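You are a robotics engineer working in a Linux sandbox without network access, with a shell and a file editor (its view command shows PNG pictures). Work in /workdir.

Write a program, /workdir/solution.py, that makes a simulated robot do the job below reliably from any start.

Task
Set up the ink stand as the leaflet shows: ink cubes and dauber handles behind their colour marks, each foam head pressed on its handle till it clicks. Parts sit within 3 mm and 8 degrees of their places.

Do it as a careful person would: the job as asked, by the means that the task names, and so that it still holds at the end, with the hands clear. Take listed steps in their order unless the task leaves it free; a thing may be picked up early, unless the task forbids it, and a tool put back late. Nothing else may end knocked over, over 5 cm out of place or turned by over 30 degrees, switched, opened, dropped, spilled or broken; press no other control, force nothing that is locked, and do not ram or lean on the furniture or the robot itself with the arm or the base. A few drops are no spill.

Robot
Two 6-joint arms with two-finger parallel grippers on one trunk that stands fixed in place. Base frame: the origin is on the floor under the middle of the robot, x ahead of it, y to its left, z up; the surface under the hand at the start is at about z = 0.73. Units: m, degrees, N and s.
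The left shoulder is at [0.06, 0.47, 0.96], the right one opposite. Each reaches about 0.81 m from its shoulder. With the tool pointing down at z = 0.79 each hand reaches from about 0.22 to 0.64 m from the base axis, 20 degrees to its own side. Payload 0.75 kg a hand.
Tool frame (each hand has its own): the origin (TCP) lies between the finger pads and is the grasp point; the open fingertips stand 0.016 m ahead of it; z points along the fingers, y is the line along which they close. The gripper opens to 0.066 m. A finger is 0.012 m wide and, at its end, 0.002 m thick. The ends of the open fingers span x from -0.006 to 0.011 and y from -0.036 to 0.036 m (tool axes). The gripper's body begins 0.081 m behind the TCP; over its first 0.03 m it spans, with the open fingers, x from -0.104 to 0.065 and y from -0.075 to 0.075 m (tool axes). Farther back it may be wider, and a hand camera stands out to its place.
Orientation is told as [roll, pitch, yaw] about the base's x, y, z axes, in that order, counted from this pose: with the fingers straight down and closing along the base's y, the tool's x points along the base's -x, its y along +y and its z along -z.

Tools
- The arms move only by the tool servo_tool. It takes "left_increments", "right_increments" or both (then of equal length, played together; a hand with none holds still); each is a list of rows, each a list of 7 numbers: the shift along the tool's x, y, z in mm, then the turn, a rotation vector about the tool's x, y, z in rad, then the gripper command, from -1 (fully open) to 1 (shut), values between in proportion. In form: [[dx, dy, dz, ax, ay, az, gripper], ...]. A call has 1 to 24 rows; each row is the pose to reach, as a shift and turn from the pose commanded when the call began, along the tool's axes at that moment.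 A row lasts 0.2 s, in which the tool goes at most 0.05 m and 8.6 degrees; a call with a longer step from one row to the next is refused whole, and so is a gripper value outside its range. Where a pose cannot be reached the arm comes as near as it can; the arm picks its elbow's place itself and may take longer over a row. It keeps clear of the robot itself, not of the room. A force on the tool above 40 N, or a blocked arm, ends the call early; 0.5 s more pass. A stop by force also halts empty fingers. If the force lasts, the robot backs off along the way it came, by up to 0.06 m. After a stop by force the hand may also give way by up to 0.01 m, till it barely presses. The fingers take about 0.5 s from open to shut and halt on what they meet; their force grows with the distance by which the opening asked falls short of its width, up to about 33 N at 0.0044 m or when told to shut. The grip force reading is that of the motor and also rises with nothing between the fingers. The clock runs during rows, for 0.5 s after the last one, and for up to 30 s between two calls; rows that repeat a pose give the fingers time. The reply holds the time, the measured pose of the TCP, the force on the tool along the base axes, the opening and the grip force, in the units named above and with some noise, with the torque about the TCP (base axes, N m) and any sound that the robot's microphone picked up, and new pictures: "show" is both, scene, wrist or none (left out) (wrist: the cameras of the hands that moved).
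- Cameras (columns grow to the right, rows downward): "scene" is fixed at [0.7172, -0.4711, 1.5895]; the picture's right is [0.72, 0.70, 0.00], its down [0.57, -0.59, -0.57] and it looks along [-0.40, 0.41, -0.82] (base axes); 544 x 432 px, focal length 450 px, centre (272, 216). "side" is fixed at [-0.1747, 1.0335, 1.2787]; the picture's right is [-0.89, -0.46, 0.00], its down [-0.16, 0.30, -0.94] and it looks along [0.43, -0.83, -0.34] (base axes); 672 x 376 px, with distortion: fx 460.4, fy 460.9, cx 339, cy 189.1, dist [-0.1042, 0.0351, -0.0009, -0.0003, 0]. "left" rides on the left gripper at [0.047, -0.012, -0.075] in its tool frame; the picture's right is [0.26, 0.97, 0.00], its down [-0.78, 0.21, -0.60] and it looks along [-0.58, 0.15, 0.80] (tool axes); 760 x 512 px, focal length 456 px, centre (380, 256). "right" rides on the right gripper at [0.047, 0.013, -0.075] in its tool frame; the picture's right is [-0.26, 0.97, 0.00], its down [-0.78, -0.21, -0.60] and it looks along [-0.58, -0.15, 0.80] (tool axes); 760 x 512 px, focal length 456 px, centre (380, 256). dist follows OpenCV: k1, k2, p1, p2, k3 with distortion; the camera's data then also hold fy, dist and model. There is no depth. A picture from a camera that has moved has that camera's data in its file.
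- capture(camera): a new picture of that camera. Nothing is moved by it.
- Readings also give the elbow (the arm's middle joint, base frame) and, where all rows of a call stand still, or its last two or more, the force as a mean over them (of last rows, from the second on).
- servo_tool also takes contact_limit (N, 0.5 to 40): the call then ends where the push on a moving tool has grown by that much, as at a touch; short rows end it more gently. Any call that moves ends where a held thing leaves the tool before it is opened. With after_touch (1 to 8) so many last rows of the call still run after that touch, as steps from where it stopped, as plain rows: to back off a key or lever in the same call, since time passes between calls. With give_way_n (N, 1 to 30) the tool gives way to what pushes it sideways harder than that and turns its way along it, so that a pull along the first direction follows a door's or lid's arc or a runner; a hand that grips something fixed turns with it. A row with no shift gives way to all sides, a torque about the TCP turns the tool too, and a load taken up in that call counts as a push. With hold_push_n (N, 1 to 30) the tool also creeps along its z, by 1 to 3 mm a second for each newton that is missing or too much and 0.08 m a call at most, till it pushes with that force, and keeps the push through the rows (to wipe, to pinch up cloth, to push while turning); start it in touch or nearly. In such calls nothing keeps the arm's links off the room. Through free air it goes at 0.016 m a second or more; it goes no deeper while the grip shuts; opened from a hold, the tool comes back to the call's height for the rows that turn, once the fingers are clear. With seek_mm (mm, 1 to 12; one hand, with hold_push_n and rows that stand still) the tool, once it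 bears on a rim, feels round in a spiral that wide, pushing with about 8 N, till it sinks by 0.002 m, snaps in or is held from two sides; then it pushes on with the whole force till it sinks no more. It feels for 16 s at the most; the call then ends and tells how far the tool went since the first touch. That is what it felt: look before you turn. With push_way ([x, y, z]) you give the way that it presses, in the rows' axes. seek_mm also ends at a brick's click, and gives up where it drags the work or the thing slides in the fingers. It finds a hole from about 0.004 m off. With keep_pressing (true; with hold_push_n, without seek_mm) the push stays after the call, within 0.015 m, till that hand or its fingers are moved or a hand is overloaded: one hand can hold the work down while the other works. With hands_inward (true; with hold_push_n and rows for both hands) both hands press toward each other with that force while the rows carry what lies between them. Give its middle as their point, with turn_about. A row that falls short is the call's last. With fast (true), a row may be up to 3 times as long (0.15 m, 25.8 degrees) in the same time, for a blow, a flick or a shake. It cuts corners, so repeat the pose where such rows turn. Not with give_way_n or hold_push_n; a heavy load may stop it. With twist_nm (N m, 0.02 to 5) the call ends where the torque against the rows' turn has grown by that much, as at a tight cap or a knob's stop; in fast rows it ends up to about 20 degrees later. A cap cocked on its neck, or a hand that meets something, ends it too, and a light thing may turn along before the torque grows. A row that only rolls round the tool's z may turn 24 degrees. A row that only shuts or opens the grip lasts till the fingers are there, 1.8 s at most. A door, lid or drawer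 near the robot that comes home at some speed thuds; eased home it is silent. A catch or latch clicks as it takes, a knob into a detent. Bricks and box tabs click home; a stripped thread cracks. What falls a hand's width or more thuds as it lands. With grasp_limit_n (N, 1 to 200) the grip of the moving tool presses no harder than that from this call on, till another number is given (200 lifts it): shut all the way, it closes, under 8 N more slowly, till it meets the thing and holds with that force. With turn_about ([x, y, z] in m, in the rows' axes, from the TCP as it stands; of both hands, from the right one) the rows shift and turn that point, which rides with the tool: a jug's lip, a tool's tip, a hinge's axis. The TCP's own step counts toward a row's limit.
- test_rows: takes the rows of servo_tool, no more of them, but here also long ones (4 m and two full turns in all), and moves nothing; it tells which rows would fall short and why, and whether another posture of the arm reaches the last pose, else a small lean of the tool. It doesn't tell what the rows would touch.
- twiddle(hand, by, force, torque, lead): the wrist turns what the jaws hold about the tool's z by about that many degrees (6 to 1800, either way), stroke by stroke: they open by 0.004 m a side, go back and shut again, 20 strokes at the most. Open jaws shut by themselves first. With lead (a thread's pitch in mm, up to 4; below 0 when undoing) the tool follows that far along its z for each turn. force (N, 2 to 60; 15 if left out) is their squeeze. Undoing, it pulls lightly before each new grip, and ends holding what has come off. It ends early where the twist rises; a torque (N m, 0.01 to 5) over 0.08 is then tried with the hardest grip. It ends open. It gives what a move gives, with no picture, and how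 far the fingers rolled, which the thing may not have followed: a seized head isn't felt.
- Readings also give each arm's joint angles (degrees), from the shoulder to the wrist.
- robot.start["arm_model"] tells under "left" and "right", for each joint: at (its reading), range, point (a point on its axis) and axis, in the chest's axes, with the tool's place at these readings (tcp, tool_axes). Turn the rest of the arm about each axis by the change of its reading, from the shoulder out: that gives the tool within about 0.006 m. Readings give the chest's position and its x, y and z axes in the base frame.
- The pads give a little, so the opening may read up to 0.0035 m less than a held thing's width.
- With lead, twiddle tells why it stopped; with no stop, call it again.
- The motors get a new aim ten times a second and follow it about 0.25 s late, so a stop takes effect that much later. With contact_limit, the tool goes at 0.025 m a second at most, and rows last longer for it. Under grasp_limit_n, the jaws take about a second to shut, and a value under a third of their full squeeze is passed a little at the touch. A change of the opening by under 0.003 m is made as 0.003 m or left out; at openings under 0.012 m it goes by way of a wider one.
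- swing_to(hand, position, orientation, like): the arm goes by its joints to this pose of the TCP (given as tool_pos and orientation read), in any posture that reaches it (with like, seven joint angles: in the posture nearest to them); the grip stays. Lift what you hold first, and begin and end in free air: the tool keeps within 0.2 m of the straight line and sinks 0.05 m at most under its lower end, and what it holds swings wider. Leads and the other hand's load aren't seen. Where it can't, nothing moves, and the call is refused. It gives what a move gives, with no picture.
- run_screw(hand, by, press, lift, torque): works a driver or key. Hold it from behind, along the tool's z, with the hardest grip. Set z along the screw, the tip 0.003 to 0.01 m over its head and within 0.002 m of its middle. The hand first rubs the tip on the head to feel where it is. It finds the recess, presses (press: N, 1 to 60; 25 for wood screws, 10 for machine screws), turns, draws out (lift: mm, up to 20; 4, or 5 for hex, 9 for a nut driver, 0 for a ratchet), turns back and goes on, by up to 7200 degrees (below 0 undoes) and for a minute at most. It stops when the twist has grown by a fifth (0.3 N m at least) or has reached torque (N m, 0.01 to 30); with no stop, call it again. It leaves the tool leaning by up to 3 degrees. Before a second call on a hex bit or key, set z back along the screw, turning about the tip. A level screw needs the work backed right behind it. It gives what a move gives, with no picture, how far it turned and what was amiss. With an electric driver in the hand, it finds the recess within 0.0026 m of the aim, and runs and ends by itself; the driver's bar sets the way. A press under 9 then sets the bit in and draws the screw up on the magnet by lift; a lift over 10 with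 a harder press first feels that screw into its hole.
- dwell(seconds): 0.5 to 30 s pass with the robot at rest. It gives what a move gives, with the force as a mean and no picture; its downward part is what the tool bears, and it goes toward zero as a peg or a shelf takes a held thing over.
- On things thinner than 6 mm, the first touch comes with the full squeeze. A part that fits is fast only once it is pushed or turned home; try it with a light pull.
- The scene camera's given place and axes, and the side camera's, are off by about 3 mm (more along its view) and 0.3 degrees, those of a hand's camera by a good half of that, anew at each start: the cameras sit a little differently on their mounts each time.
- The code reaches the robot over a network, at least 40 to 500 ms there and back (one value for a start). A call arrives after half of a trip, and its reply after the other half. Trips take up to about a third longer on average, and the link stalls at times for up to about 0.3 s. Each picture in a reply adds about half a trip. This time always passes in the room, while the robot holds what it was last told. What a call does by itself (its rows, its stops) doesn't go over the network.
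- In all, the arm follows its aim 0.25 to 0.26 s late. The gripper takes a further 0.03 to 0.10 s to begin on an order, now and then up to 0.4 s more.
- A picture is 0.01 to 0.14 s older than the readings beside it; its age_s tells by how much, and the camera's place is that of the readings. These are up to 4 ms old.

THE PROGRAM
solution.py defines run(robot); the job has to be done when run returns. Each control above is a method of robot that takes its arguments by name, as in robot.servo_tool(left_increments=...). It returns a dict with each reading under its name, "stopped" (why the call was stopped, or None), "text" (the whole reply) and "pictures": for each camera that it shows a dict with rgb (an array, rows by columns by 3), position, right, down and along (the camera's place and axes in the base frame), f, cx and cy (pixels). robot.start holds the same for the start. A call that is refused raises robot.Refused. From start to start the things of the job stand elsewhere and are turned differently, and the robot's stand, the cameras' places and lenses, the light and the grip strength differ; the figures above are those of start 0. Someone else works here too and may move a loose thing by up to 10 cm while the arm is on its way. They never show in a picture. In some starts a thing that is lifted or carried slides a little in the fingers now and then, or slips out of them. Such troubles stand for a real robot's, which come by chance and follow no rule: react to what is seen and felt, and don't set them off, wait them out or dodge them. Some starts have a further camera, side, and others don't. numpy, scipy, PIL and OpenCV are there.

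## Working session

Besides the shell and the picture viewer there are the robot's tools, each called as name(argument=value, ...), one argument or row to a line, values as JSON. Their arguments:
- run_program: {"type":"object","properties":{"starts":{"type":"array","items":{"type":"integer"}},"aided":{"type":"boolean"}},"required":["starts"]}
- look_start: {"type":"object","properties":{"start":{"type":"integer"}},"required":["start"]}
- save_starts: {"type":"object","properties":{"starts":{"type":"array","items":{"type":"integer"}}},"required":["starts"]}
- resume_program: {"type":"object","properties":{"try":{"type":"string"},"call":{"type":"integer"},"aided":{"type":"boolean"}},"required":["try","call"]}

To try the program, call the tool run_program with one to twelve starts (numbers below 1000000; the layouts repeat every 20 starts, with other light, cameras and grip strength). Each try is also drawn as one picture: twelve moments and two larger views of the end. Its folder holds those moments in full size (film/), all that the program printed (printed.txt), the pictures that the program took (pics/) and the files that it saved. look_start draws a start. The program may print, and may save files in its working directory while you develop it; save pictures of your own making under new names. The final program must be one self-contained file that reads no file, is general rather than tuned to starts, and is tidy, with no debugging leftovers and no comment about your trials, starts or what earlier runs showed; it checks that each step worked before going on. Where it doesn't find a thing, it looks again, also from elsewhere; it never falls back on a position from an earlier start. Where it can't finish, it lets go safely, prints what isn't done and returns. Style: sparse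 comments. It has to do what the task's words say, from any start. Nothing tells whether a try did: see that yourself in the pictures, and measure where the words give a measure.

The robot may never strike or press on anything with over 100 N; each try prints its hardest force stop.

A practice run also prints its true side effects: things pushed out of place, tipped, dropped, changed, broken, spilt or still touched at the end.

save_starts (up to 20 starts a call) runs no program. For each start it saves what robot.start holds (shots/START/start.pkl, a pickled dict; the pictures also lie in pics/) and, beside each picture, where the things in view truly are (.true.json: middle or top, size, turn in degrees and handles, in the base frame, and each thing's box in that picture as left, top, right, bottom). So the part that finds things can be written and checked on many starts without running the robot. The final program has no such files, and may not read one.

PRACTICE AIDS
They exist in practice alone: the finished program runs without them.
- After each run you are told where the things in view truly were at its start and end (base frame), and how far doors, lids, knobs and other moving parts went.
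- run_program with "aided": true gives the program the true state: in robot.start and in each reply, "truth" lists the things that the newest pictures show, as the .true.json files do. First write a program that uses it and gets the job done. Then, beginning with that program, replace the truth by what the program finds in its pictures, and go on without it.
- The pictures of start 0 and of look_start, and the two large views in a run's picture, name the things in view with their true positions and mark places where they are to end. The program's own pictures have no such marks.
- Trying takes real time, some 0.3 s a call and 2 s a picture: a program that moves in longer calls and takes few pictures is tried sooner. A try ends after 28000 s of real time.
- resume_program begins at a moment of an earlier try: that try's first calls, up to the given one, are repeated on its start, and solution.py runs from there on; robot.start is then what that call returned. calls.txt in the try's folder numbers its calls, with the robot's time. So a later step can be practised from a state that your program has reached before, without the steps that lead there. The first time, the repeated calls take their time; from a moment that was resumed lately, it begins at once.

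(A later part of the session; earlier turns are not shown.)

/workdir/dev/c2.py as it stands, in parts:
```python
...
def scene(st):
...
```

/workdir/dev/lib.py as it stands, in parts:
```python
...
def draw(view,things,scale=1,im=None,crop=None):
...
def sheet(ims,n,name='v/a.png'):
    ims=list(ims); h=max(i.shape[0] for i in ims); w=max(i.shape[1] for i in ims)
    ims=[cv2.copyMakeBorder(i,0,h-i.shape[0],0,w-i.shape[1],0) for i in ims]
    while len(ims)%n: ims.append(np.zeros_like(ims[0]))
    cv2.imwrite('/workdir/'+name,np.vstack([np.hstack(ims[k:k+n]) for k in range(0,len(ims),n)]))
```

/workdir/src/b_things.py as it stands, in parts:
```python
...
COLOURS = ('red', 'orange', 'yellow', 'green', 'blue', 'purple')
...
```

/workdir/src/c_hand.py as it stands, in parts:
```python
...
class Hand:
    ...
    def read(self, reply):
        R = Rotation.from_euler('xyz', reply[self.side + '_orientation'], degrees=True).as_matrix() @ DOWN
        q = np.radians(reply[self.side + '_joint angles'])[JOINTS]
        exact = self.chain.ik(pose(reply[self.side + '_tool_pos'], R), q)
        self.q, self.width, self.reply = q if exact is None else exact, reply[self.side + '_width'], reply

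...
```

```bash
cd /workdir && cat src/b_things.py
```

```text
# ---------------------------------------------------------------- shapes (in mm)

def box(x, y, z0, z1, length, width):
    return x, y, (z0 + z1) / 2, length / 2, width / 2, (z1 - z0) / 2, 0


def rod(x, y, z0, z1, radius):
    return x, y, (z0 + z1) / 2, radius, radius, (z1 - z0) / 2, 1


def line(a, b, step=3.0, inset=1.5):
    """Edge samples as rows of point and tangent."""
    a, d = np.array(a, float), np.subtract(b, a, dtype=float)
    t = np.linspace(inset, norm(d) - inset, max(2, int(norm(d) / step + 0.01)))
    return np.c_[a + t[:, None] * unit(d), np.tile(unit(d), (len(t), 1))]


def frame(x, y, z, length, width, step=3.0, inset=1.5):
    corners = [(x + i * length / 2, y + j * width / 2, z) for i, j in ((1, 1), (-1, 1), (-1, -1), (1, -1))]
    return np.vstack([line(corners[k - 1], corners[k], step, inset) for k in range(4)])


def ring(x, y, z, radius, step=2.0):
    a = np.linspace(0, 2 * np.pi, int(2 * np.pi * radius / step), endpoint=False)
    return np.c_[x + radius * np.cos(a), y + radius * np.sin(a), z + 0 * a, -np.sin(a), np.cos(a), 0 * a]


def flanks(eye, x, y, z0, z1, radius):
    d = eye[:2] - (x, y)
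    if norm(d) < 1.2 * radius:
        return np.zeros((0, 6))
    sides = np.arctan2(d[1], d[0]) + np.array([-1, 1]) * np.arccos(radius / norm(d))
    feet = np.c_[x + radius * np.cos(sides), y + radius * np.sin(sides)]
    return np.vstack([line((*p, z0), (*p, z1), 2.0, 1.0) for p in feet])


def dome(eye, z, radius, height):
    scale = np.array([radius, radius, height])
    d = (eye - EZ * z) / scale
    edge = ring(0, 0, 1 / norm(d), np.sqrt(1 - 1 / (d @ d)), 0.12).reshape(-1, 3) @ turn_onto(EZ, d).T
    edge = (edge * scale).reshape(-1, 6) + (0, 0, z, 0, 0, 0)
    return edge[edge[:, 2] > z]


class Shape:
    def __init__(self, name, solids, edges, period=0.0, rods=(), domes=(), paint=()):
        self.name, self.period, self.rods, self.domes = name, period, rods, domes
        self.edges, self.paint = np.vstack(edges), np.array(paint) * MM
        solids = np.array(solids, float)
        self.centres, self.halves, self.round = solids[:, :3] * MM, solids[:, 3:6] * MM, solids[:, 6] > 0
        self.low, self.high = (self.centres - self.halves).min(0), (self.centres + self.halves).max(0)
        self.corners = np.array(list(itertools.product(*zip(self.low, self.high))))

    def outline(self, eye):
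        rows = np.vstack([self.edges] + [flanks(eye / MM, *r) for r in self.rods]
                         + [dome(eye / MM, *d) for d in self.domes])
        return rows[:, :3] * MM, rows[:, 3:]

    def distance(self, P):
        d = np.abs(P[..., None, :] - self.centres)
        d[..., self.round, :2] = norm(d[..., self.round, :2], axis=-1, keepdims=True) * (1, 0)
        d -= self.halves
        return (norm(np.maximum(d, 0), axis=-1) + np.minimum(d.max(-1), 0)).min(-1)


COLOURS = ('red', 'orange', 'yellow', 'green', 'blue', 'purple')
SLOTS = 46.0 * (np.arange(6) - 2.5)
PINS = (-148.0, 148.0)
RAIL_Y, POCKET_Y, MARK_Y = 36.0, -24.0, -50.8
FLOOR, DECK, POST, PIN_TOP = 18.0, 24.8, 36.0, 53.0
RAIL_HEIGHT, COLLAR, PEG_TOP = 12.0, 66.0, 71.5

BASE = Shape(
    'base',
    [box(0, 0, 0, FLOOR, 320, 120), box(0, -30.5, FLOOR, DECK, 320, 59)]
    + [rod(x, RAIL_Y, FLOOR, POST, 8) for x in PINS] + [rod(x, RAIL_Y, POST, PIN_TOP, 4) for x in PINS],
    [frame(0, 0, 0, 319.7, 119.7, 6), frame(0, -30.4, DECK, 319.7, 59, 6)]
    + [line((-160, 59.9, 17.8), (160, 59.9, 17.8), 6)] + [line((x, 0, 17.8), (x, 60, 17.8)) for x in (-159.9, 159.9)]
    + [frame(x, POCKET_Y, DECK, 33.6, 33.6) for x in SLOTS] + [frame(x, MARK_Y, DECK, 32.3, 10.6, 3, 4) for x in SLOTS]
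    + [ring(x, RAIL_Y, z, r) for x in PINS for z, r in ((FLOOR, 7.9), (POST, 7.9), (PIN_TOP, 2.6))],
    2 * np.pi, rods=[(x, RAIL_Y, *r) for x in PINS for r in ((FLOOR, POST, 7.9), (POST, PIN_TOP - 2, 3.9))])
RAIL = Shape(
    'rail', [box(0, 0, 0, RAIL_HEIGHT, 320, 32)],
    [frame(0, 0, z, 319.8, 31.8, 4) for z in (0, 11.8)]
    + [ring(x, 0, 11.8, 9.3) for x in SLOTS] + [ring(x, 0, 11.8, 4.6) for x in PINS], np.pi)
HANDLE = Shape(
    'handle', [rod(0, 0, 0, 58, 8.5), rod(0, 0, 58, 62, 10), rod(0, 0, 62, COLLAR, 12), rod(0, 0, COLLAR, PEG_TOP, 4)],
    [ring(0, 0, z, r, 1.7) for z, r in ((1.6, 8.5), (36.2, 8.5), (COLLAR, 12.05), (COLLAR, 3.95), (PEG_TOP, 2.8))],
    rods=[(0, 0, 2, 57, 8.5), (0, 0, COLLAR, PEG_TOP - 1, 3.95)],
    paint=np.vstack([ring(0, 0, z, 8.5)[:, :3] for z in (40, 44, 48, 52)]))
HEAD = Shape(
    'head', [rod(0, 0, 0, 16, 13.2), rod(0, 0, 16, 20, 10), rod(0, 0, 20, 23, 5)],
    [ring(0, 0, 0, 13.4), ring(0, 0, 10.3, 13.3, 1.5)], rods=[(0, 0, 0, 13.5, 13.3)], domes=[(13.5, 13.2, 10.3)],
    paint=np.vstack([ring(0, 0, z, r)[:, :3] for z, r in ((15, 13), (19, 11.2), (22, 7.5))]))
CUBE = Shape(
    'cube', [box(0, 0, 0, 23, 31.6, 31.6)],
    [frame(0, 0, z, s, s, 2.5, 3) for z, s in ((1.5, 32.1), (12, 31.5), (22.4, 32), (23.2, 27.5), (23.2, 23.45))]
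    + [line((x, y, 2), (x, y, 21)) for x in (-15.6, 15.6) for y in (-15.6, 15.6)], np.pi / 2,
    paint=np.vstack([frame(0, 0, z, s, s, 3, 3)[:, :3] for z, s in ((17, 32), (23.2, 19))]))


class Thing:
    def __init__(self, shape, T, colour=None):
        self.shape, self.T, self.colour = shape, T, colour

    def __str__(self):
        return self.shape.name if self.colour is None else f'{COLOURS[self.colour]} {self.shape.name}'

    @property
    def middle(self):
        return apply(self.T, (self.shape.low + self.shape.high) / 2)

    @property
    def corners(self):
        return apply(self.T, self.shape.corners)

    def distance(self, P, within=0.0):
        """Signed distance of points; those farther off than `within` only get that much."""
        L = apply(inv(self.T), P)
        near = ((L > self.shape.low - within) & (L < self.shape.high + within)).all(-1)
        d = np.full(L.shape[:-1], within)
        d[near] = np.minimum(self.shape.distance(L[near]), within)
        return d


# Convex pieces of a finger in the tool frame, as (x, inner y, outer y, z), y counted from the opening.
FINGER = MM * np.array([
    [(-2, 0, 1.5, 16), (8, 0, 2, 16.5), (21, 4, 26, -43), (-30, 9.5, 24, -50), (-24.5, 6, 24, -61.5)],
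    [(15, 4, 20, -35), (26, 4.5, 25, -44), (29, 4.5, 25, -52.5), (23, 4.5, 24, -62.5), (-24, 6, 24, -62)],
    [(20.5, 4.5, 25, -61.5), (19.5, 4.5, 26, -72), (0, 4.5, 24, -75), (-20, 6, 24, -75), (-20, 6, 24, -61)]])


def finger_mask(view, mount, width, margin):
    view, mask = view.at(mount), np.zeros(view.hidden.shape, 'u1')
    for piece in FINGER:
        for side in (-1, 1):
            P = np.vstack([np.c_[piece[:, 0], side * (width / 2 + piece[:, k]), piece[:, 3]] for k in (1, 2)])
            cv2.fillConvexPoly(mask, cv2.convexHull(view.project(P).astype('i4')), 1)
    return cv2.dilate(mask, cv2.getStructuringElement(cv2.MORPH_ELLIPSE, (2 * margin + 1,) * 2)) > 0


# ---------------------------------------------------------------- fitting shapes to pictures

STEPS = MM * np.r_[1.5, 3, np.arange(5, 30, 3), np.arange(32, 170, 5)]


def unhidden(view, W, things):
    along = W[:, None] + STEPS[:, None] * unit(view.eye - W)[:, None]
    free = np.ones(len(W), bool)
    if len(W):
        low, high = along.min((0, 1)), along.max((0, 1))
        for thing in things:
            if (thing.corners.max(0) > low).all() and (thing.corners.min(0) < high).all():
                free &= thing.distance(along).min(-1) > -0.3 * MM
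    return free


def in_sight(view, W, things):
    ok = view.sees(view.project(W))
    ok[ok] = unhidden(view, W[ok], things)
    return ok


def visible_edges(thing, view, things, test=in_sight):
    P, D = thing.shape.outline(apply(inv(thing.T), view.eye))
    ok = test(view, apply(thing.T, P), {thing, *things})
    return P[ok], D[ok]


def edge_geometry(view, T, P, D):
    """World points, their pixels, the edges' normals in the picture and pixels per metre across them."""
    W = apply(T, P)
    N = np.cross(W - view.eye, D @ T[:3, :3].T)
    n = N @ view.T[:3, :2]
    gain = N / (norm(n, axis=1) * ((W - view.eye) @ view.T[:3, 2]) / view.f + 1e-15)[:, None]
    return W, view.project(W), unit(n), gain


def contrast(a, b):
    s = norm(a - b, axis=-1)
    return s * s / (s * s + 14 ** 2)


def square(span, step):
    k = np.arange(-span, span + step / 2, step)
    return np.array([(x, y, 0) for x in k for y in k])


def search(thing, views, things, shifts, yaws=(0.0,), width=1.2):
    """Of these shifts and turns, take the one with which the thing's edges meet the most contrast."""
    edges = [(view, *visible_edges(thing, view, things, unhidden)) for view in views]
    best = -np.inf, thing.T
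    for yaw in yaws:
        T, score = nudged(thing.T, np.r_[0, 0, 0, 0, 0, yaw]), np.zeros(len(shifts))
        for view, P, D in edges:
            if len(P):
                every = slice(None, None, len(P) // 200 + 1)
                W, _, n, _ = edge_geometry(view, T, P[every], D[every])
                uv = view.project(W + shifts[:, None])
                found = contrast(view.sample(uv + width * n), view.sample(uv - width * n))
                score += every.step * (view.sees(uv) * (found - 0.3)).sum(1)
        best = max(best, (score.max(), shifted(T, shifts[score.argmax()])), key=lambda b: b[0])
    thing.T = best[1]


def edge_offsets(view, uv, n, reach):
    """Offset of the likeliest edge along each normal, and its contrast."""
    s = np.arange(-reach - 1.5, reach + 1.6, 0.5)
    profile = view.sample(uv[:, None] + s[:, None] * n[:, None])
    slope, s = norm(profile[:, 4:] - profile[:, :-4], axis=-1), s[2:-2]
    peak = (slope[:, 1:-1] >= slope[:, :-2]) & (slope[:, 1:-1] > slope[:, 2:])
    strength = peak * contrast(slope[:, 1:-1, None], 0)
    k = (strength * np.sqrt(slope[:, 1:-1]) * np.exp(-2 * (s[1:-1] / reach) ** 2)).argmax(1)
    a, b, c = (slope[np.arange(len(k)), k + i] for i in range(3))
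    return s[k + 1] + 0.25 * np.clip((a - c) / np.minimum(a - 2 * b + c, -1e-6), -1, 1), strength[np.arange(len(k)), k]


def stiffness(shift, rise, lean, turn, R=np.eye(3)):
    """Information matrix of a pose that is known within these spreads, along the axes R."""
    B = np.kron(np.eye(2), R)
    return B @ np.diag(1 / np.r_[np.broadcast_to(shift, 2), rise, np.broadcast_to(lean, 2), turn] ** 2) @ B.T


LEVEL = stiffness(0.02, 1e-6, 1e-5, 0.3)


def fit(thing, views, things, info=LEVEL, reaches=(5, 4, 3, 2, 2), prior=None):
    """Refine the thing's pose on the edges in the views; gives the share of edges found, and their number."""
    prior = thing.T if prior is None else prior
    for k, reach in enumerate(reaches):
        if k % 3 == 0:
            edges = [(view, *visible_edges(thing, view, things)) for view in views]
        rows = [np.zeros((0, 8))]
        for view, P, D in edges:
            if len(P):
                W, uv, n, gain = edge_geometry(view, thing.T, P, D)
                rows.append(np.c_[gain, np.cross(W - thing.T[:3, 3], gain), np.transpose(edge_offsets(view, uv, n, reach))])
        rows = np.vstack(rows)
        J, e, strength = rows[:, :6], rows[:, 6], rows[:, 7]
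        x = np.zeros(6)
        for _ in range(3):
            Jw = J * (strength * robust(e - J @ x, 0.7 * reach))[:, None]
            x = np.linalg.solve(Jw.T @ J + info, Jw.T @ e + info @ diff(prior, thing.T))
        thing.T = nudged(thing.T, x)
    return np.sum(strength * robust(e - J @ x, 2.0)) / max(len(e), 1), len(e)
```

```bash
cd /workdir && cat src/b_tfind.py src/c_hand.py
```

```text
# ---------------------------------------------------------------- finding things

HUES = np.array([26, 57, 82, 152, 242, 318]) * DEG
VIVID = np.array([0.35, 0.72, 0.6, 0.2, 0.25, 0.25])
TABLE = -0.009


def chroma(view):
    """Hue and saturation of each pixel as a complex number, with the mat as grey."""
    if view.chroma is None:
        r, g, b = cv2.split(np.log(cv2.GaussianBlur(view.rgb.astype('f4'), (0, 0), 1.0) + 8))
        c = (r - g) + 1j * ((r + g) / 2 - b)
        grey = c[(np.abs(c) < 0.22) & (g > 4.3) & (g < 5.3) & ~view.hidden]
        view.chroma = c - (np.median(grey.real) + 1j * np.median(grey.imag) if len(grey) > 3000 else 0)
    return view.chroma


def nearest_colour(c):
    return np.abs(wrap(np.angle(c)[..., None] - HUES.astype('f4'))).argmin(-1)


def patches(view, mask, least):
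    mask = cv2.morphologyEx((mask & ~view.hidden).astype('u1'), cv2.MORPH_OPEN, np.ones((3, 3), 'u1'))
    count, labels, stats, middles = cv2.connectedComponentsWithStats(mask)
    return [(stats[k, 4], middles[k], labels, k) for k in range(1, count) if stats[k, 4] >= least]


def colour_spots(view):
    """(area, colour, pixel) of each vivid patch."""
    c = chroma(view)
    colour = nearest_colour(c)
    vivid = np.abs(c) > VIVID[colour]
    return [(area, k, uv) for k in range(6) for area, uv, *_ in patches(view, vivid & (colour == k), 40)]


def paint_seen(thing, views, things):
    W, seen = apply(thing.T, thing.shape.paint), [np.zeros(0)]
    for view in views:
        u, v = np.round(view.project(W[in_sight(view, W, {thing, *things})])).astype(int).T
        seen.append(chroma(view)[v, u])
    return np.concatenate(seen)


def paint_match(thing, views, things):
    c = paint_seen(thing, views, things)
    good = (nearest_colour(c) == thing.colour) & (np.abs(c) > 0.6 * VIVID[thing.colour])
    return good.mean() if len(c) >= 6 else None


def facing(views, point, margin=-20):
    return [view for view in views if view.sees(view.project(point), margin)]


def find_base(views):
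    """Two colour marks at the right distance give a guess, which the edges must bear out."""
    guesses = []
    for view in views:
        marks = [(k, view.on_plane(uv, DECK * MM)[0]) for _, k, uv in colour_spots(view)]
        for (i, a), (j, b) in itertools.permutations(marks, 2):
            if i < j and abs(norm(b - a) - (SLOTS[j] - SLOTS[i]) * MM) < 0.003:
                T = flat_pose(*a[:2], 0, np.arctan2(*(b - a)[1::-1])) @ pose((-SLOTS[i] * MM, -MARK_Y * MM, 0))
                guesses.append(T)
    votes = [sum(norm(diff(T, other) * (1, 1, 1, 0, 0, 0.1)) < 0.008 for other in guesses) for T in guesses]
    for k in np.argsort(votes)[::-1][:12]:
        base = Thing(BASE, guesses[k])
        search(base, views, [], square(0.005, 0.00125), np.arange(-3, 3.1, 0.75) * DEG, 1.5)
        quality, count = fit(base, views, [])
        if quality > 0.58 and count > 250:
            return base
    return None


def find_rail(views, things):
    best = 0.62, None
    strips = []
    for view in views:
        c = chroma(view)
        brown = (np.abs(np.angle(c) - 50 * DEG) < 9 * DEG) & (np.abs(np.abs(c) - 0.55) < 0.3)
        strips += [(area, view, labels, k) for area, _, labels, k in patches(view, brown, 1500)]
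    for _, view, labels, k in sorted(strips, key=lambda s: -s[0])[:10]:
        P = view.on_plane(np.argwhere(labels == k)[::7, ::-1], RAIL_HEIGHT * MM)
        (x, y), (a, b), turn = cv2.minAreaRect(P[:, :2].astype('f4'))
        if not (0.02 < min(a, b) < 0.05 and 0.06 < max(a, b) < 0.36):
            continue
        rail = Thing(RAIL, flat_pose(x, y, 0, (turn + 90 * (b > a)) * DEG))
        search(rail, [view], things, square(0.008, 0.002)[:, :2] @ [rail.T[:3, 1], 3 * rail.T[:3, 0]],
               np.arange(-3, 3.1, 1) * DEG, 2.5)
        search(rail, views, things, np.arange(-0.15, 0.15, 0.001)[:, None] * rail.T[:3, 0], width=2)
        search(rail, views, things, square(0.004, 0.001), np.arange(-2, 2.1, 0.5) * DEG)
        quality, count = fit(rail, views, things)
        if count > 200 and quality > best[0]:
            best = quality, rail
    return best[1]


UPRIGHT = [(shape, np.eye(4), shape.period) for shape in (HANDLE, HEAD, CUBE)]


def try_part(shape, rest, period, colour, view, uv, level, views, things):
    """Fit a part that lies in this rest pose under the pixel; gives its score and the part."""
    patch = apply(rest, shape.paint).mean(0)
    spot = view.on_plane(uv, level + patch[2])[0]
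    part = Thing(shape, pose(spot - patch) @ rest, colour)
    views = facing(views, spot)
    tries = []
    for yaw in np.arange(0, period + 1e-6, 45 * DEG)[:-1] if period else [0]:
        part.T = pose(spot) @ flat_pose(0, 0, 0, yaw) @ pose(-patch) @ rest
        if (paint_match(part, views, things) or 0) < 0.2:
            continue
        turns = np.arange(-20, 21, 5) * DEG if period else (0.0,)
        search(part, views, things, square(0.012, 0.0015), turns, 2)
        search(part, views, things, square(0.002, 0.0005), np.array(turns) / 5)
        quality, count = fit(part, views, things, reaches=(3, 2, 2))
        match = paint_match(part, views, things) or 0
        tries.append((quality * min(1, count / 60, 0.3 + match), part.T))
    score, part.T = max(tries, key=lambda t: t[0], default=(0, part.T))
    return score, part


def find_parts(views, things, rests, inside):
    """Parts under the vivid patches that none of the known things accounts for."""
    found = []
    spots = [(area * view.eye[2] ** 2, colour, uv, view) for view in views for area, colour, uv in colour_spots(view)]
    for _, colour, uv, view in sorted(spots, key=lambda s: -s[0]):
        known = things + [part for _, part in found]
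        ray = np.linspace(view.on_plane(uv, 0.11)[0], view.on_plane(uv, 0)[0], 60)
        if not inside(ray[-12]) or any(t.distance(ray, 0.002).min() < 0.002 for t in known):
            continue
        for level in (0, TABLE):
            score, part = max((try_part(*rest, colour, view, uv, level, views, known) for rest in rests),
                              key=lambda t: t[0])
            if score > 0.52:
                found.append((score, part))
                break
    return found


# ---------------------------------------------------------------- one arm

OPEN = 0.066


class Trouble(Exception):
    """A step did not work out."""


def tool_axes(heading, tilt):
    """Fingers down, leant by tilt toward the heading; the camera is on the other side."""
    return rot(EZ * heading) @ rot(-EY * tilt) @ DOWN


class Hand:
    """Moves the true tool pose in the mat's frame, making up for the joints' sag and friction."""
    SAG = np.array([0, 0.65, -0.5, 0, 1.3, -0.15]) * DEG
    FRICTION = np.array([0.17, 0.8, 0.45, 0.22, 0.25, 0.2]) * DEG

    def __init__(self, robot, side):
        self.robot, self.side, self.sign = robot, side, 1 if side == 'left' else -1
        self.chain = Chain(robot.start, side)
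        self.read(robot.start)
        self.aim, self.sag, self.grip = self.q, self.SAG.copy(), -1.0
        self.cal = Calibration(self.chain, inv(self.chain.fk(self.q)) @ camera_pose(robot.start['pictures'][side]))
        self.slack, self.adrift = np.eye(4), False
        self.view = self.develop(robot.start)

    def __str__(self):
        return f'{self.side} hand'

    def read(self, reply):
        R = Rotation.from_euler('xyz', reply[self.side + '_orientation'], degrees=True).as_matrix() @ DOWN
        q = np.radians(reply[self.side + '_joint angles'])[JOINTS]
        exact = self.chain.ik(pose(reply[self.side + '_tool_pos'], R), q)
        self.q, self.width, self.reply = q if exact is None else exact, reply[self.side + '_width'], reply

    @property
    def tool(self):
        return self.slack @ self.cal.tool(self.q)

    @property
    def shoulder(self):
        return apply(self.cal.foot(), self.chain.shoulder)

    def stretch(self, T):
        return norm(T[:3, 3] - self.chain.hand_length * T[:3, 2] - self.shoulder)

    def joints(self, T, near=None):
        """Joint readings at which the tool is at T, or None if that is out of easy reach."""
        if not 0.17 < self.stretch(T) < 0.597:
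            return None
        if near is None:
            wrist = T[:3, 3] - self.chain.hand_length * T[:3, 2] - self.shoulder
            swing, heading = np.arctan2(wrist[1], wrist[0]), np.arctan2(-T[0, 1], T[1, 1])
            near = np.array([-self.sign * swing, 30 * DEG, 80 * DEG, 0, 60 * DEG, self.sign * wrap(heading - swing)])
        q = self.cal.joints(inv(self.slack) @ T, near)
        if q is None or (q < self.chain.limits[:, 0] + 4 * DEG).any() or (q > self.chain.limits[:, 1] - 4 * DEG).any():
            return None
        return q if q[4] > 14 * DEG and abs(q[3]) < 80 * DEG else None

    def play(self, aims, **options):
        """Command these joint angles, one row each; True if nothing stopped the arm."""
        for k in range(0, len(aims), 24):
            back = inv(self.chain.fk(self.aim))
            steps = [back @ self.chain.fk(q) for q in aims[k:k + 24]]
            rows = [[*map(float, np.r_[T[:3, 3] / MM, log(T[:3, :3])]), float(self.grip)] for T in steps]
            self.read(self.robot.servo_tool(**{self.side + '_increments': rows}, **options))
            self.aim = aims[k:k + 24][-1]
            if self.reply['stopped']:
                self.aim, self.adrift = self.q - self.sag, True
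                return False
        return True

    def follow(self, corners, pace=0.035, learn=True):
        """Go through these joint readings in rows of at most the pace (m)."""
        corners = np.array([self.q, *corners])
        poses = [self.chain.fk(q) for q in corners]
        gaps = [diff(b, a) for a, b in zip(poses, poses[1:])]
        gaps = [max(norm(d[:3]), 0.33 * norm(d[3:]), 0.2 * np.abs(b - a).max(), 1e-6)
                for d, a, b in zip(gaps, corners, corners[1:])]
        way = np.r_[0, np.cumsum(gaps)]
        count = int(np.ceil(way[-1] / pace)) + (way[-1] > 0.012) + (way[-1] > 0.06)
        strides = np.minimum(np.minimum(np.arange(1, count + 1), np.arange(count, 0, -1)), 2)
        marks = way[-1] * np.cumsum(strides) / strides.sum()
        path = np.array([np.interp(marks, way, c) for c in corners.T]).T
        aims, stuck, drive = [], self.q, np.zeros(6)
        for q in path:
            moving = np.abs(q - stuck) > 0.04 * DEG
            drive, stuck = np.where(moving, np.sign(q - stuck), drive), np.where(moving, q, stuck)
            aims.append(q - self.sag + drive * self.FRICTION)
        if not self.play(self.spaced(aims) + aims[-1:]):
            return False
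        if learn:
            self.sag += 0.5 * np.abs(drive) * np.clip(self.q - path[-1], -0.6 * DEG, 0.6 * DEG)
        return True

    def spaced(self, aims):
        out = [self.aim]
        for q in aims:
            d = diff(self.chain.fk(q), self.chain.fk(out[-1]))
            count = int(max(norm(d[:3]) / 0.046, norm(d[3:]) / (8 * DEG))) + 1
            out += list(np.linspace(out[-1], q, count + 1)[1:])
        return out[1:]

    def line(self, A, B, near):
        d, path = diff(B, A), [near]
        for t in np.linspace(0, 1, int(norm(d[:3]) / 0.02) + 2)[1:]:
            path.append(self.joints(nudged(A, t * d), path[-1]))
            if path[-1] is None:
                return None
        return path[1:]

    def move(self, T, pace=0.02, learn=True):
        path = self.line(self.tool, T, self.q)
        if path is None:
            raise Trouble(f'the {self} cannot reach')
        return self.follow(path, pace, learn)

    def set_width(self, width):
        self.grip = 1 - 2 * np.clip(width, 0, OPEN) / OPEN
        return self.play([self.aim] * 3)

    def develop(self, reply):
        view = View(reply['pictures'][self.side], None)
        view.q, view.side = self.q, self.side
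        view.hidden = finger_mask(view, self.cal.mount(), self.width, 14)
        self.cal.locate(view, self.q)
        return view

    def look(self):
        self.play([self.aim], show='wrist')
        self.view = self.develop(self.reply)
        self.slack = self.view.T @ inv(self.cal.tool(self.q) @ self.cal.mount())
        return self.view
```

```bash
cd /workdir && cat dev/survey0.py dev/lib.py dev/sv.py dev/c2.py
```

```text
import pickle, time
def survey(hand, cells, count):
    need = np.ones(len(cells)); views=[]
    options = [pose((x, hand.sign*y, z), tool_axes(hand.sign * h * DEG, t * DEG)) for x in np.arange(0.28, 0.53, 0.06) for y in np.arange(0.0, 0.4, 0.06)
               for z in (0.21,) for h in (-75, -40, -5, 30) for t in (-18, 3)]
    options = [T for T in options if hand.stretch(T) < 0.59]
    def covered(T):
        view = hand.view.at(T)
        d = view.eye - cells
        return view.sees(view.project(cells), 25) * np.clip(4 * (unit(d)[:, 2] - 0.6), 0, 1)
    cover = np.array([covered(T @ hand.cal.mount()) for T in options])
    for k in range(count):
        gain = cover @ need
        for i in np.argsort(-gain):
            q = hand.joints(options[i])
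            if q is not None: break
        hand.follow([q]); v = hand.look(); views.append(v)
        need *= 1 - 0.7 * covered(v.T); cover[i] = 0
        print(hand, np.round(options[i][:3,3],2), np.round(q/DEG), v.locked, hand.cal.count, np.round(need.mean(),2), np.round((hand.q-q)/DEG,2))
    return views
def run(robot):
    hands = [Hand(robot, s) for s in ('left', 'right')]
    def park(h): h.follow([h.joints(pose((0.30, h.sign * 0.34, 0.27), tool_axes(-h.sign * 20 * DEG, 0)))])
    out = []
    park(hands[1])
    for h in hands:
        cells = np.array([(x, h.sign * y - 0.05, 0.02) for x in np.arange(0.26, 0.65, 0.02) for y in np.arange(-0.06, 0.41, 0.02)])
        V = [h.view] + survey(h, cells, 6); park(h)
        for v in V:
            out.append(dict(pic=dict(rgb=v.rgb, f=v.f, cx=v.centre[0]+.5, cy=v.centre[1]+.5), T=v.T, q=v.q, side=h.side, locked=v.locked, cal=(h.cal.x,h.cal.P,h.cal.count)))
    pickle.dump((robot.start, out), open('survey.pkl', 'wb'))
import pickle,sys,time,glob,json
for _f in sorted(glob.glob('/workdir/src/*.py')): exec(compile(open(_f).read(),_f,'exec'))
np.set_printoptions(precision=3, suppress=True, linewidth=200)
def draw(view,things,scale=1,im=None,crop=None):
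    im=cv2.resize(view.rgb[:,:,::-1],None,fx=scale,fy=scale,interpolation=cv2.INTER_CUBIC)
    cs,_=cv2.findContours(cv2.resize(view.hidden.astype('u1'),None,fx=scale,fy=scale,interpolation=0),cv2.RETR_LIST,cv2.CHAIN_APPROX_NONE)
    cv2.drawContours(im,cs,-1,(255,0,255),1)
    for t in things:
        P,D=visible_edges(t,view,things)
        for u in view.project(apply(t.T,P)):
            cv2.circle(im,tuple(((u+0.5)*scale*16-8).astype(int)),int(16*max(0.7,scale/3)),(255,255,0) if t.shape is not BASE else (255,0,0),-1,cv2.LINE_AA,4)
    if crop is not None:
        c=((view.project(crop[0])+0.5)*scale).astype(int); r=int(crop[1]*scale)
        im=cv2.copyMakeBorder(im,2*r,2*r,2*r,2*r,0); c=np.clip(c,-r,[760*scale+r,512*scale+r]).astype(int)
        im=im[c[1]+r:c[1]+3*r,c[0]+r:c[0]+3*r]
    return im
def sheet(ims,n,name='v/a.png'):
    ims=list(ims); h=max(i.shape[0] for i in ims); w=max(i.shape[1] for i in ims)
    ims=[cv2.copyMakeBorder(i,0,h-i.shape[0],0,w-i.shape[1],0) for i in ims]
    while len(ims)%n: ims.append(np.zeros_like(ims[0]))
    cv2.imwrite('/workdir/'+name,np.vstack([np.hstack(ims[k:k+n]) for k in range(0,len(ims),n)]))
exec(open('dev/lib.py').read())
def load_survey(st,run='007'):
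    start,out=pickle.load(open(f'runs/{run}_start{st}/survey.pkl','rb'))
    class R: pass
    R.start=start; H={}; V={}
    for s in ('left','right'):
        h=Hand(R,s); ds=[d for d in out if d['side']==s]; h.cal.x,h.cal.P,h.cal.count=ds[0]['cal']; H[s]=h; V[s]=[]
        for d in ds:
            v=View(d['pic'],None); v.hidden=finger_mask(v,h.cal.mount(),0.066,14); v.q=d['q']; v.side=s
            x,P,c=h.cal.x,h.cal.P,h.cal.count; h.cal.locate(v,v.q); h.cal.x,h.cal.P,h.cal.count=x,P,c; V[s].append(v)
    return H,V
def truth(st):
    out=[]
    for cam in ('scene','left','right'):
        for t in json.load(open(f'shots/{st}/pics/000_{cam}.true.json'))['things']:
            sh={'base':BASE,'rail':RAIL,'cube':CUBE,'handle':HANDLE,'head':HEAD}.get(t['name'].split()[-1])
            if sh and not any(o.shape is sh and norm(o.T[:2,3]-t['centre'][:2])<0.005 for o in out): out.append(Thing(sh,flat_pose(*t['centre'][:2],0,t['yaw']*DEG)))
    return out
STARTS=(0,1,3,4,9,14,17,18)
exec(open('dev/sv.py').read())
_tp=try_part; TR=[]
def try_part(*a):
    r=_tp(*a); TR.append(r); return r
def scene(st):
    H,VV=load_survey(st); t0=time.time()
    B={s:find_base(V) for s,V in VV.items()}
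    d=B['left'].T[:3,3]-B['right'].T[:3,3]; sh=np.round(d/GRID)*GRID
    for v in VV['right']: v.T=shifted(v.T,sh)
    V=[v for s in VV for v in VV[s] if v.locked]; b=B['left']; fit(b,V,[]); t1=time.time()
    r=find_rail(V,[b]); t2=time.time(); TR.clear()
    F=find_parts(V,[b,r],UPRIGHT,lambda p:abs(p[0]-b.T[0,3]+0.05)<0.24 and abs(p[1]-b.T[1,3])<0.46); t3=time.time()
    TT=truth(st); C=b.T@inv(TT[0].T)
    err=[min(norm((C@t.T)[:2,3]-o.T[:2,3]) for o in [r]+[p for _,p in F] if o.shape is t.shape)*1e3 for t in TT[1:]]
    kinds={str(p) for _,p in F}
    false=[(round(s,2),str(p)) for s,p in TR if s>0.35 and not any(o.shape is p.shape and norm(o.T[:2,3]-p.T[:2,3])<0.003 for _,o in F)]
    print(st,'snap res',np.round((d-sh)*1e3,1),'n',len(F),len(kinds),'maxerr %.1f'%max(err),'t %.1f %.1f %.1f'%(t1-t0,t2-t1,t3-t2),len(TR),'low',[(round(s,2),str(p)) for s,p in sorted(F,key=lambda f:f[0])[:3]],'false',sorted(false)[::-1][:4])
    return H,V,b,r,F
if __name__=='__main__':
    np.set_printoptions(legacy='1.25')
    for st in STARTS: scene(st)
```

```bash
cd /workdir && rm dev/views6.pkl dev/views8.pkl && mv src/c_hand.py src/d_hand.py && mv src/b_tfind.py src/c_find.py && time python dev/c2.py
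```

```text
0 snap res [ 0.   0.1 -0. ] n 18 18 maxerr 2.2 t 1.9 3.5 13.5 150 low [(0.6, 'yellow cube'), (0.66, 'green handle'), (0.67, 'green head')] false [(0.55, 'red head'), (0.51, 'green head'), (0.51, 'blue head'), (0.45, 'purple head')]
1 snap res [0.1 0.1 0. ] n 17 17 maxerr 114.6 t 1.7 3.9 11.5 93 low [(0.62, 'green head'), (0.63, 'red head'), (0.67, 'blue head')] false [(0.56, 'blue head'), (0.55, 'yellow head'), (0.53, 'red head'), (0.53, 'purple head')]
3 snap res [-0.1  0.1  0. ] n 16 16 maxerr 91.5 t 1.9 3.4 23.0 237 low [(0.57, 'purple handle'), (0.66, 'green handle'), (0.69, 'green head')] false [(0.57, 'blue head'), (0.55, 'orange head'), (0.53, 'green head'), (0.52, 'yellow cube')]
4 snap res [ 0.1  0.2 -0. ] n 18 18 maxerr 2.1 t 1.7 3.6 9.9 78 low [(0.56, 'green head'), (0.66, 'purple handle'), (0.66, 'red head')] false [(0.57, 'purple head'), (0.53, 'red head'), (0.53, 'blue head'), (0.48, 'green head')]
9 snap res [-0. -0. -0.] n 17 17 maxerr 90.4 t 1.7 3.4 44.5 513 low [(0.64, 'yellow cube'), (0.68, 'purple head'), (0.69, 'green head')] false [(0.63, 'blue head'), (0.56, 'green head'), (0.51, 'red head'), (0.48, 'purple head')]
14 snap res [ 0.1  0.1 -0. ] n 18 18 maxerr 2.4 t 1.8 3.1 15.4 168 low [(0.53, 'yellow cube'), (0.6, 'green head'), (0.62, 'green handle')] false [(0.53, 'blue head'), (0.51, 'green head'), (0.46, 'red head'), (0.45, 'purple head')]
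17 snap res [0.  0.1 0. ] n 16 16 maxerr 95.3 t 1.7 3.8 18.0 204 low [(0.67, 'green head'), (0.68, 'red head'), (0.72, 'green handle')] false [(0.54, 'red head'), (0.54, 'blue head'), (0.51, 'yellow cube'), (0.49, 'green head')]
18 snap res [ 0. -0.  0.] n 15 15 maxerr 199.1 t 1.7 2.1 12.6 306 low [(0.58, 'purple handle'), (0.58, 'orange cube'), (0.63, 'yellow head')] false [(0.57, 'blue head'), (0.55, 'green head'), (0.54, 'red head'), (0.46, 'purple head')]
real	3m26.767s
user	3m19.334s
sys	0m2.912s
```

View /workdir/start0/pics/000_scene.png

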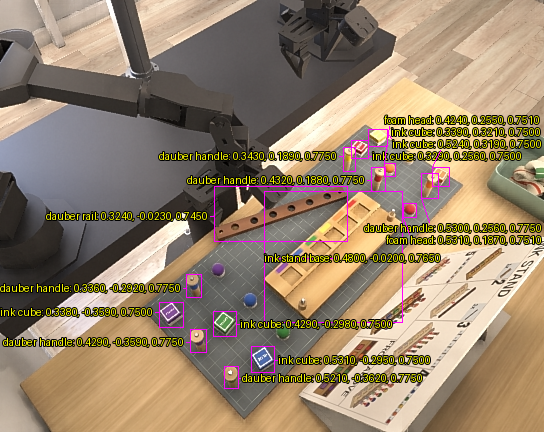

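```bash
cd /workdir && cat > dev/c3.py <<'EOF'
exec(open('dev/c2.py').read().replace("__main__","no"))
np.set_printoptions(legacy='1.25')
for st in map(int,sys.argv[1:]):
    H,V,b,r,F=scene(st)
    names={f'{c} {s}' for c in COLOURS for s in ('handle','head','cube')}-{str(p) for _,p in F}
    print(names, [ (round(s,2),str(p),np.round(p.T[:3,3],3)) for s,p in TR if str(p) in names and s>0.3][:8])
    sheet([draw(v,[b,r]+[p for _,p in F]) for v in V],3,f'v/s{st}.png')
EOF
(python dev/c3.py 18 1 > /tmp/a.txt &  python dev/c3.py 17 3 >/tmp/b.txt; wait); cat /tmp/a.txt /tmp/b.txt
```

```text
18 snap res [ 0. -0.  0.] n 15 15 maxerr 199.1 t 2.0 2.1 12.9 306 low [(0.58, 'purple handle'), (0.58, 'orange cube'), (0.63, 'yellow head')] false [(0.57, 'blue head'), (0.55, 'green head'), (0.54, 'red head'), (0.46, 'purple head')]
{'orange handle', 'red handle', 'yellow cube'} [(0.32, 'red handle', array([ 0.285,  0.224, -0.   ])), (0.38, 'red handle', array([ 0.383,  0.168, -0.009])), (0.39, 'red handle', array([ 0.383,  0.168, -0.009]))]
1 snap res [0.1 0.1 0. ] n 17 17 maxerr 114.6 t 1.6 4.6 13.8 93 low [(0.62, 'green head'), (0.63, 'red head'), (0.67, 'blue head')] false [(0.56, 'blue head'), (0.55, 'yellow head'), (0.53, 'red head'), (0.53, 'purple head')]
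{'blue handle'} []
17 snap res [0.  0.1 0. ] n 16 16 maxerr 95.3 t 1.9 4.3 20.0 204 low [(0.67, 'green head'), (0.68, 'red head'), (0.72, 'green handle')] false [(0.54, 'red head'), (0.54, 'blue head'), (0.51, 'yellow cube'), (0.49, 'green head')]
{'purple handle', 'yellow cube'} [(0.34, 'purple handle', array([ 0.336, -0.365, -0.   ])), (0.51, 'yellow cube', array([0.329, 0.302, 0.   ]))]
3 snap res [-0.1  0.1  0. ] n 16 16 maxerr 91.5 t 1.9 3.5 24.3 237 low [(0.57, 'purple handle'), (0.66, 'green handle'), (0.69, 'green head')] false [(0.57, 'blue head'), (0.55, 'orange head'), (0.53, 'green head'), (0.52, 'yellow cube')]
{'red handle', 'yellow cube'} [(0.38, 'red handle', array([ 0.286,  0.244, -0.   ])), (0.52, 'yellow cube', array([0.289, 0.319, 0.   ])), (0.45, 'yellow cube', array([ 0.288,  0.324, -0.009]))]
```

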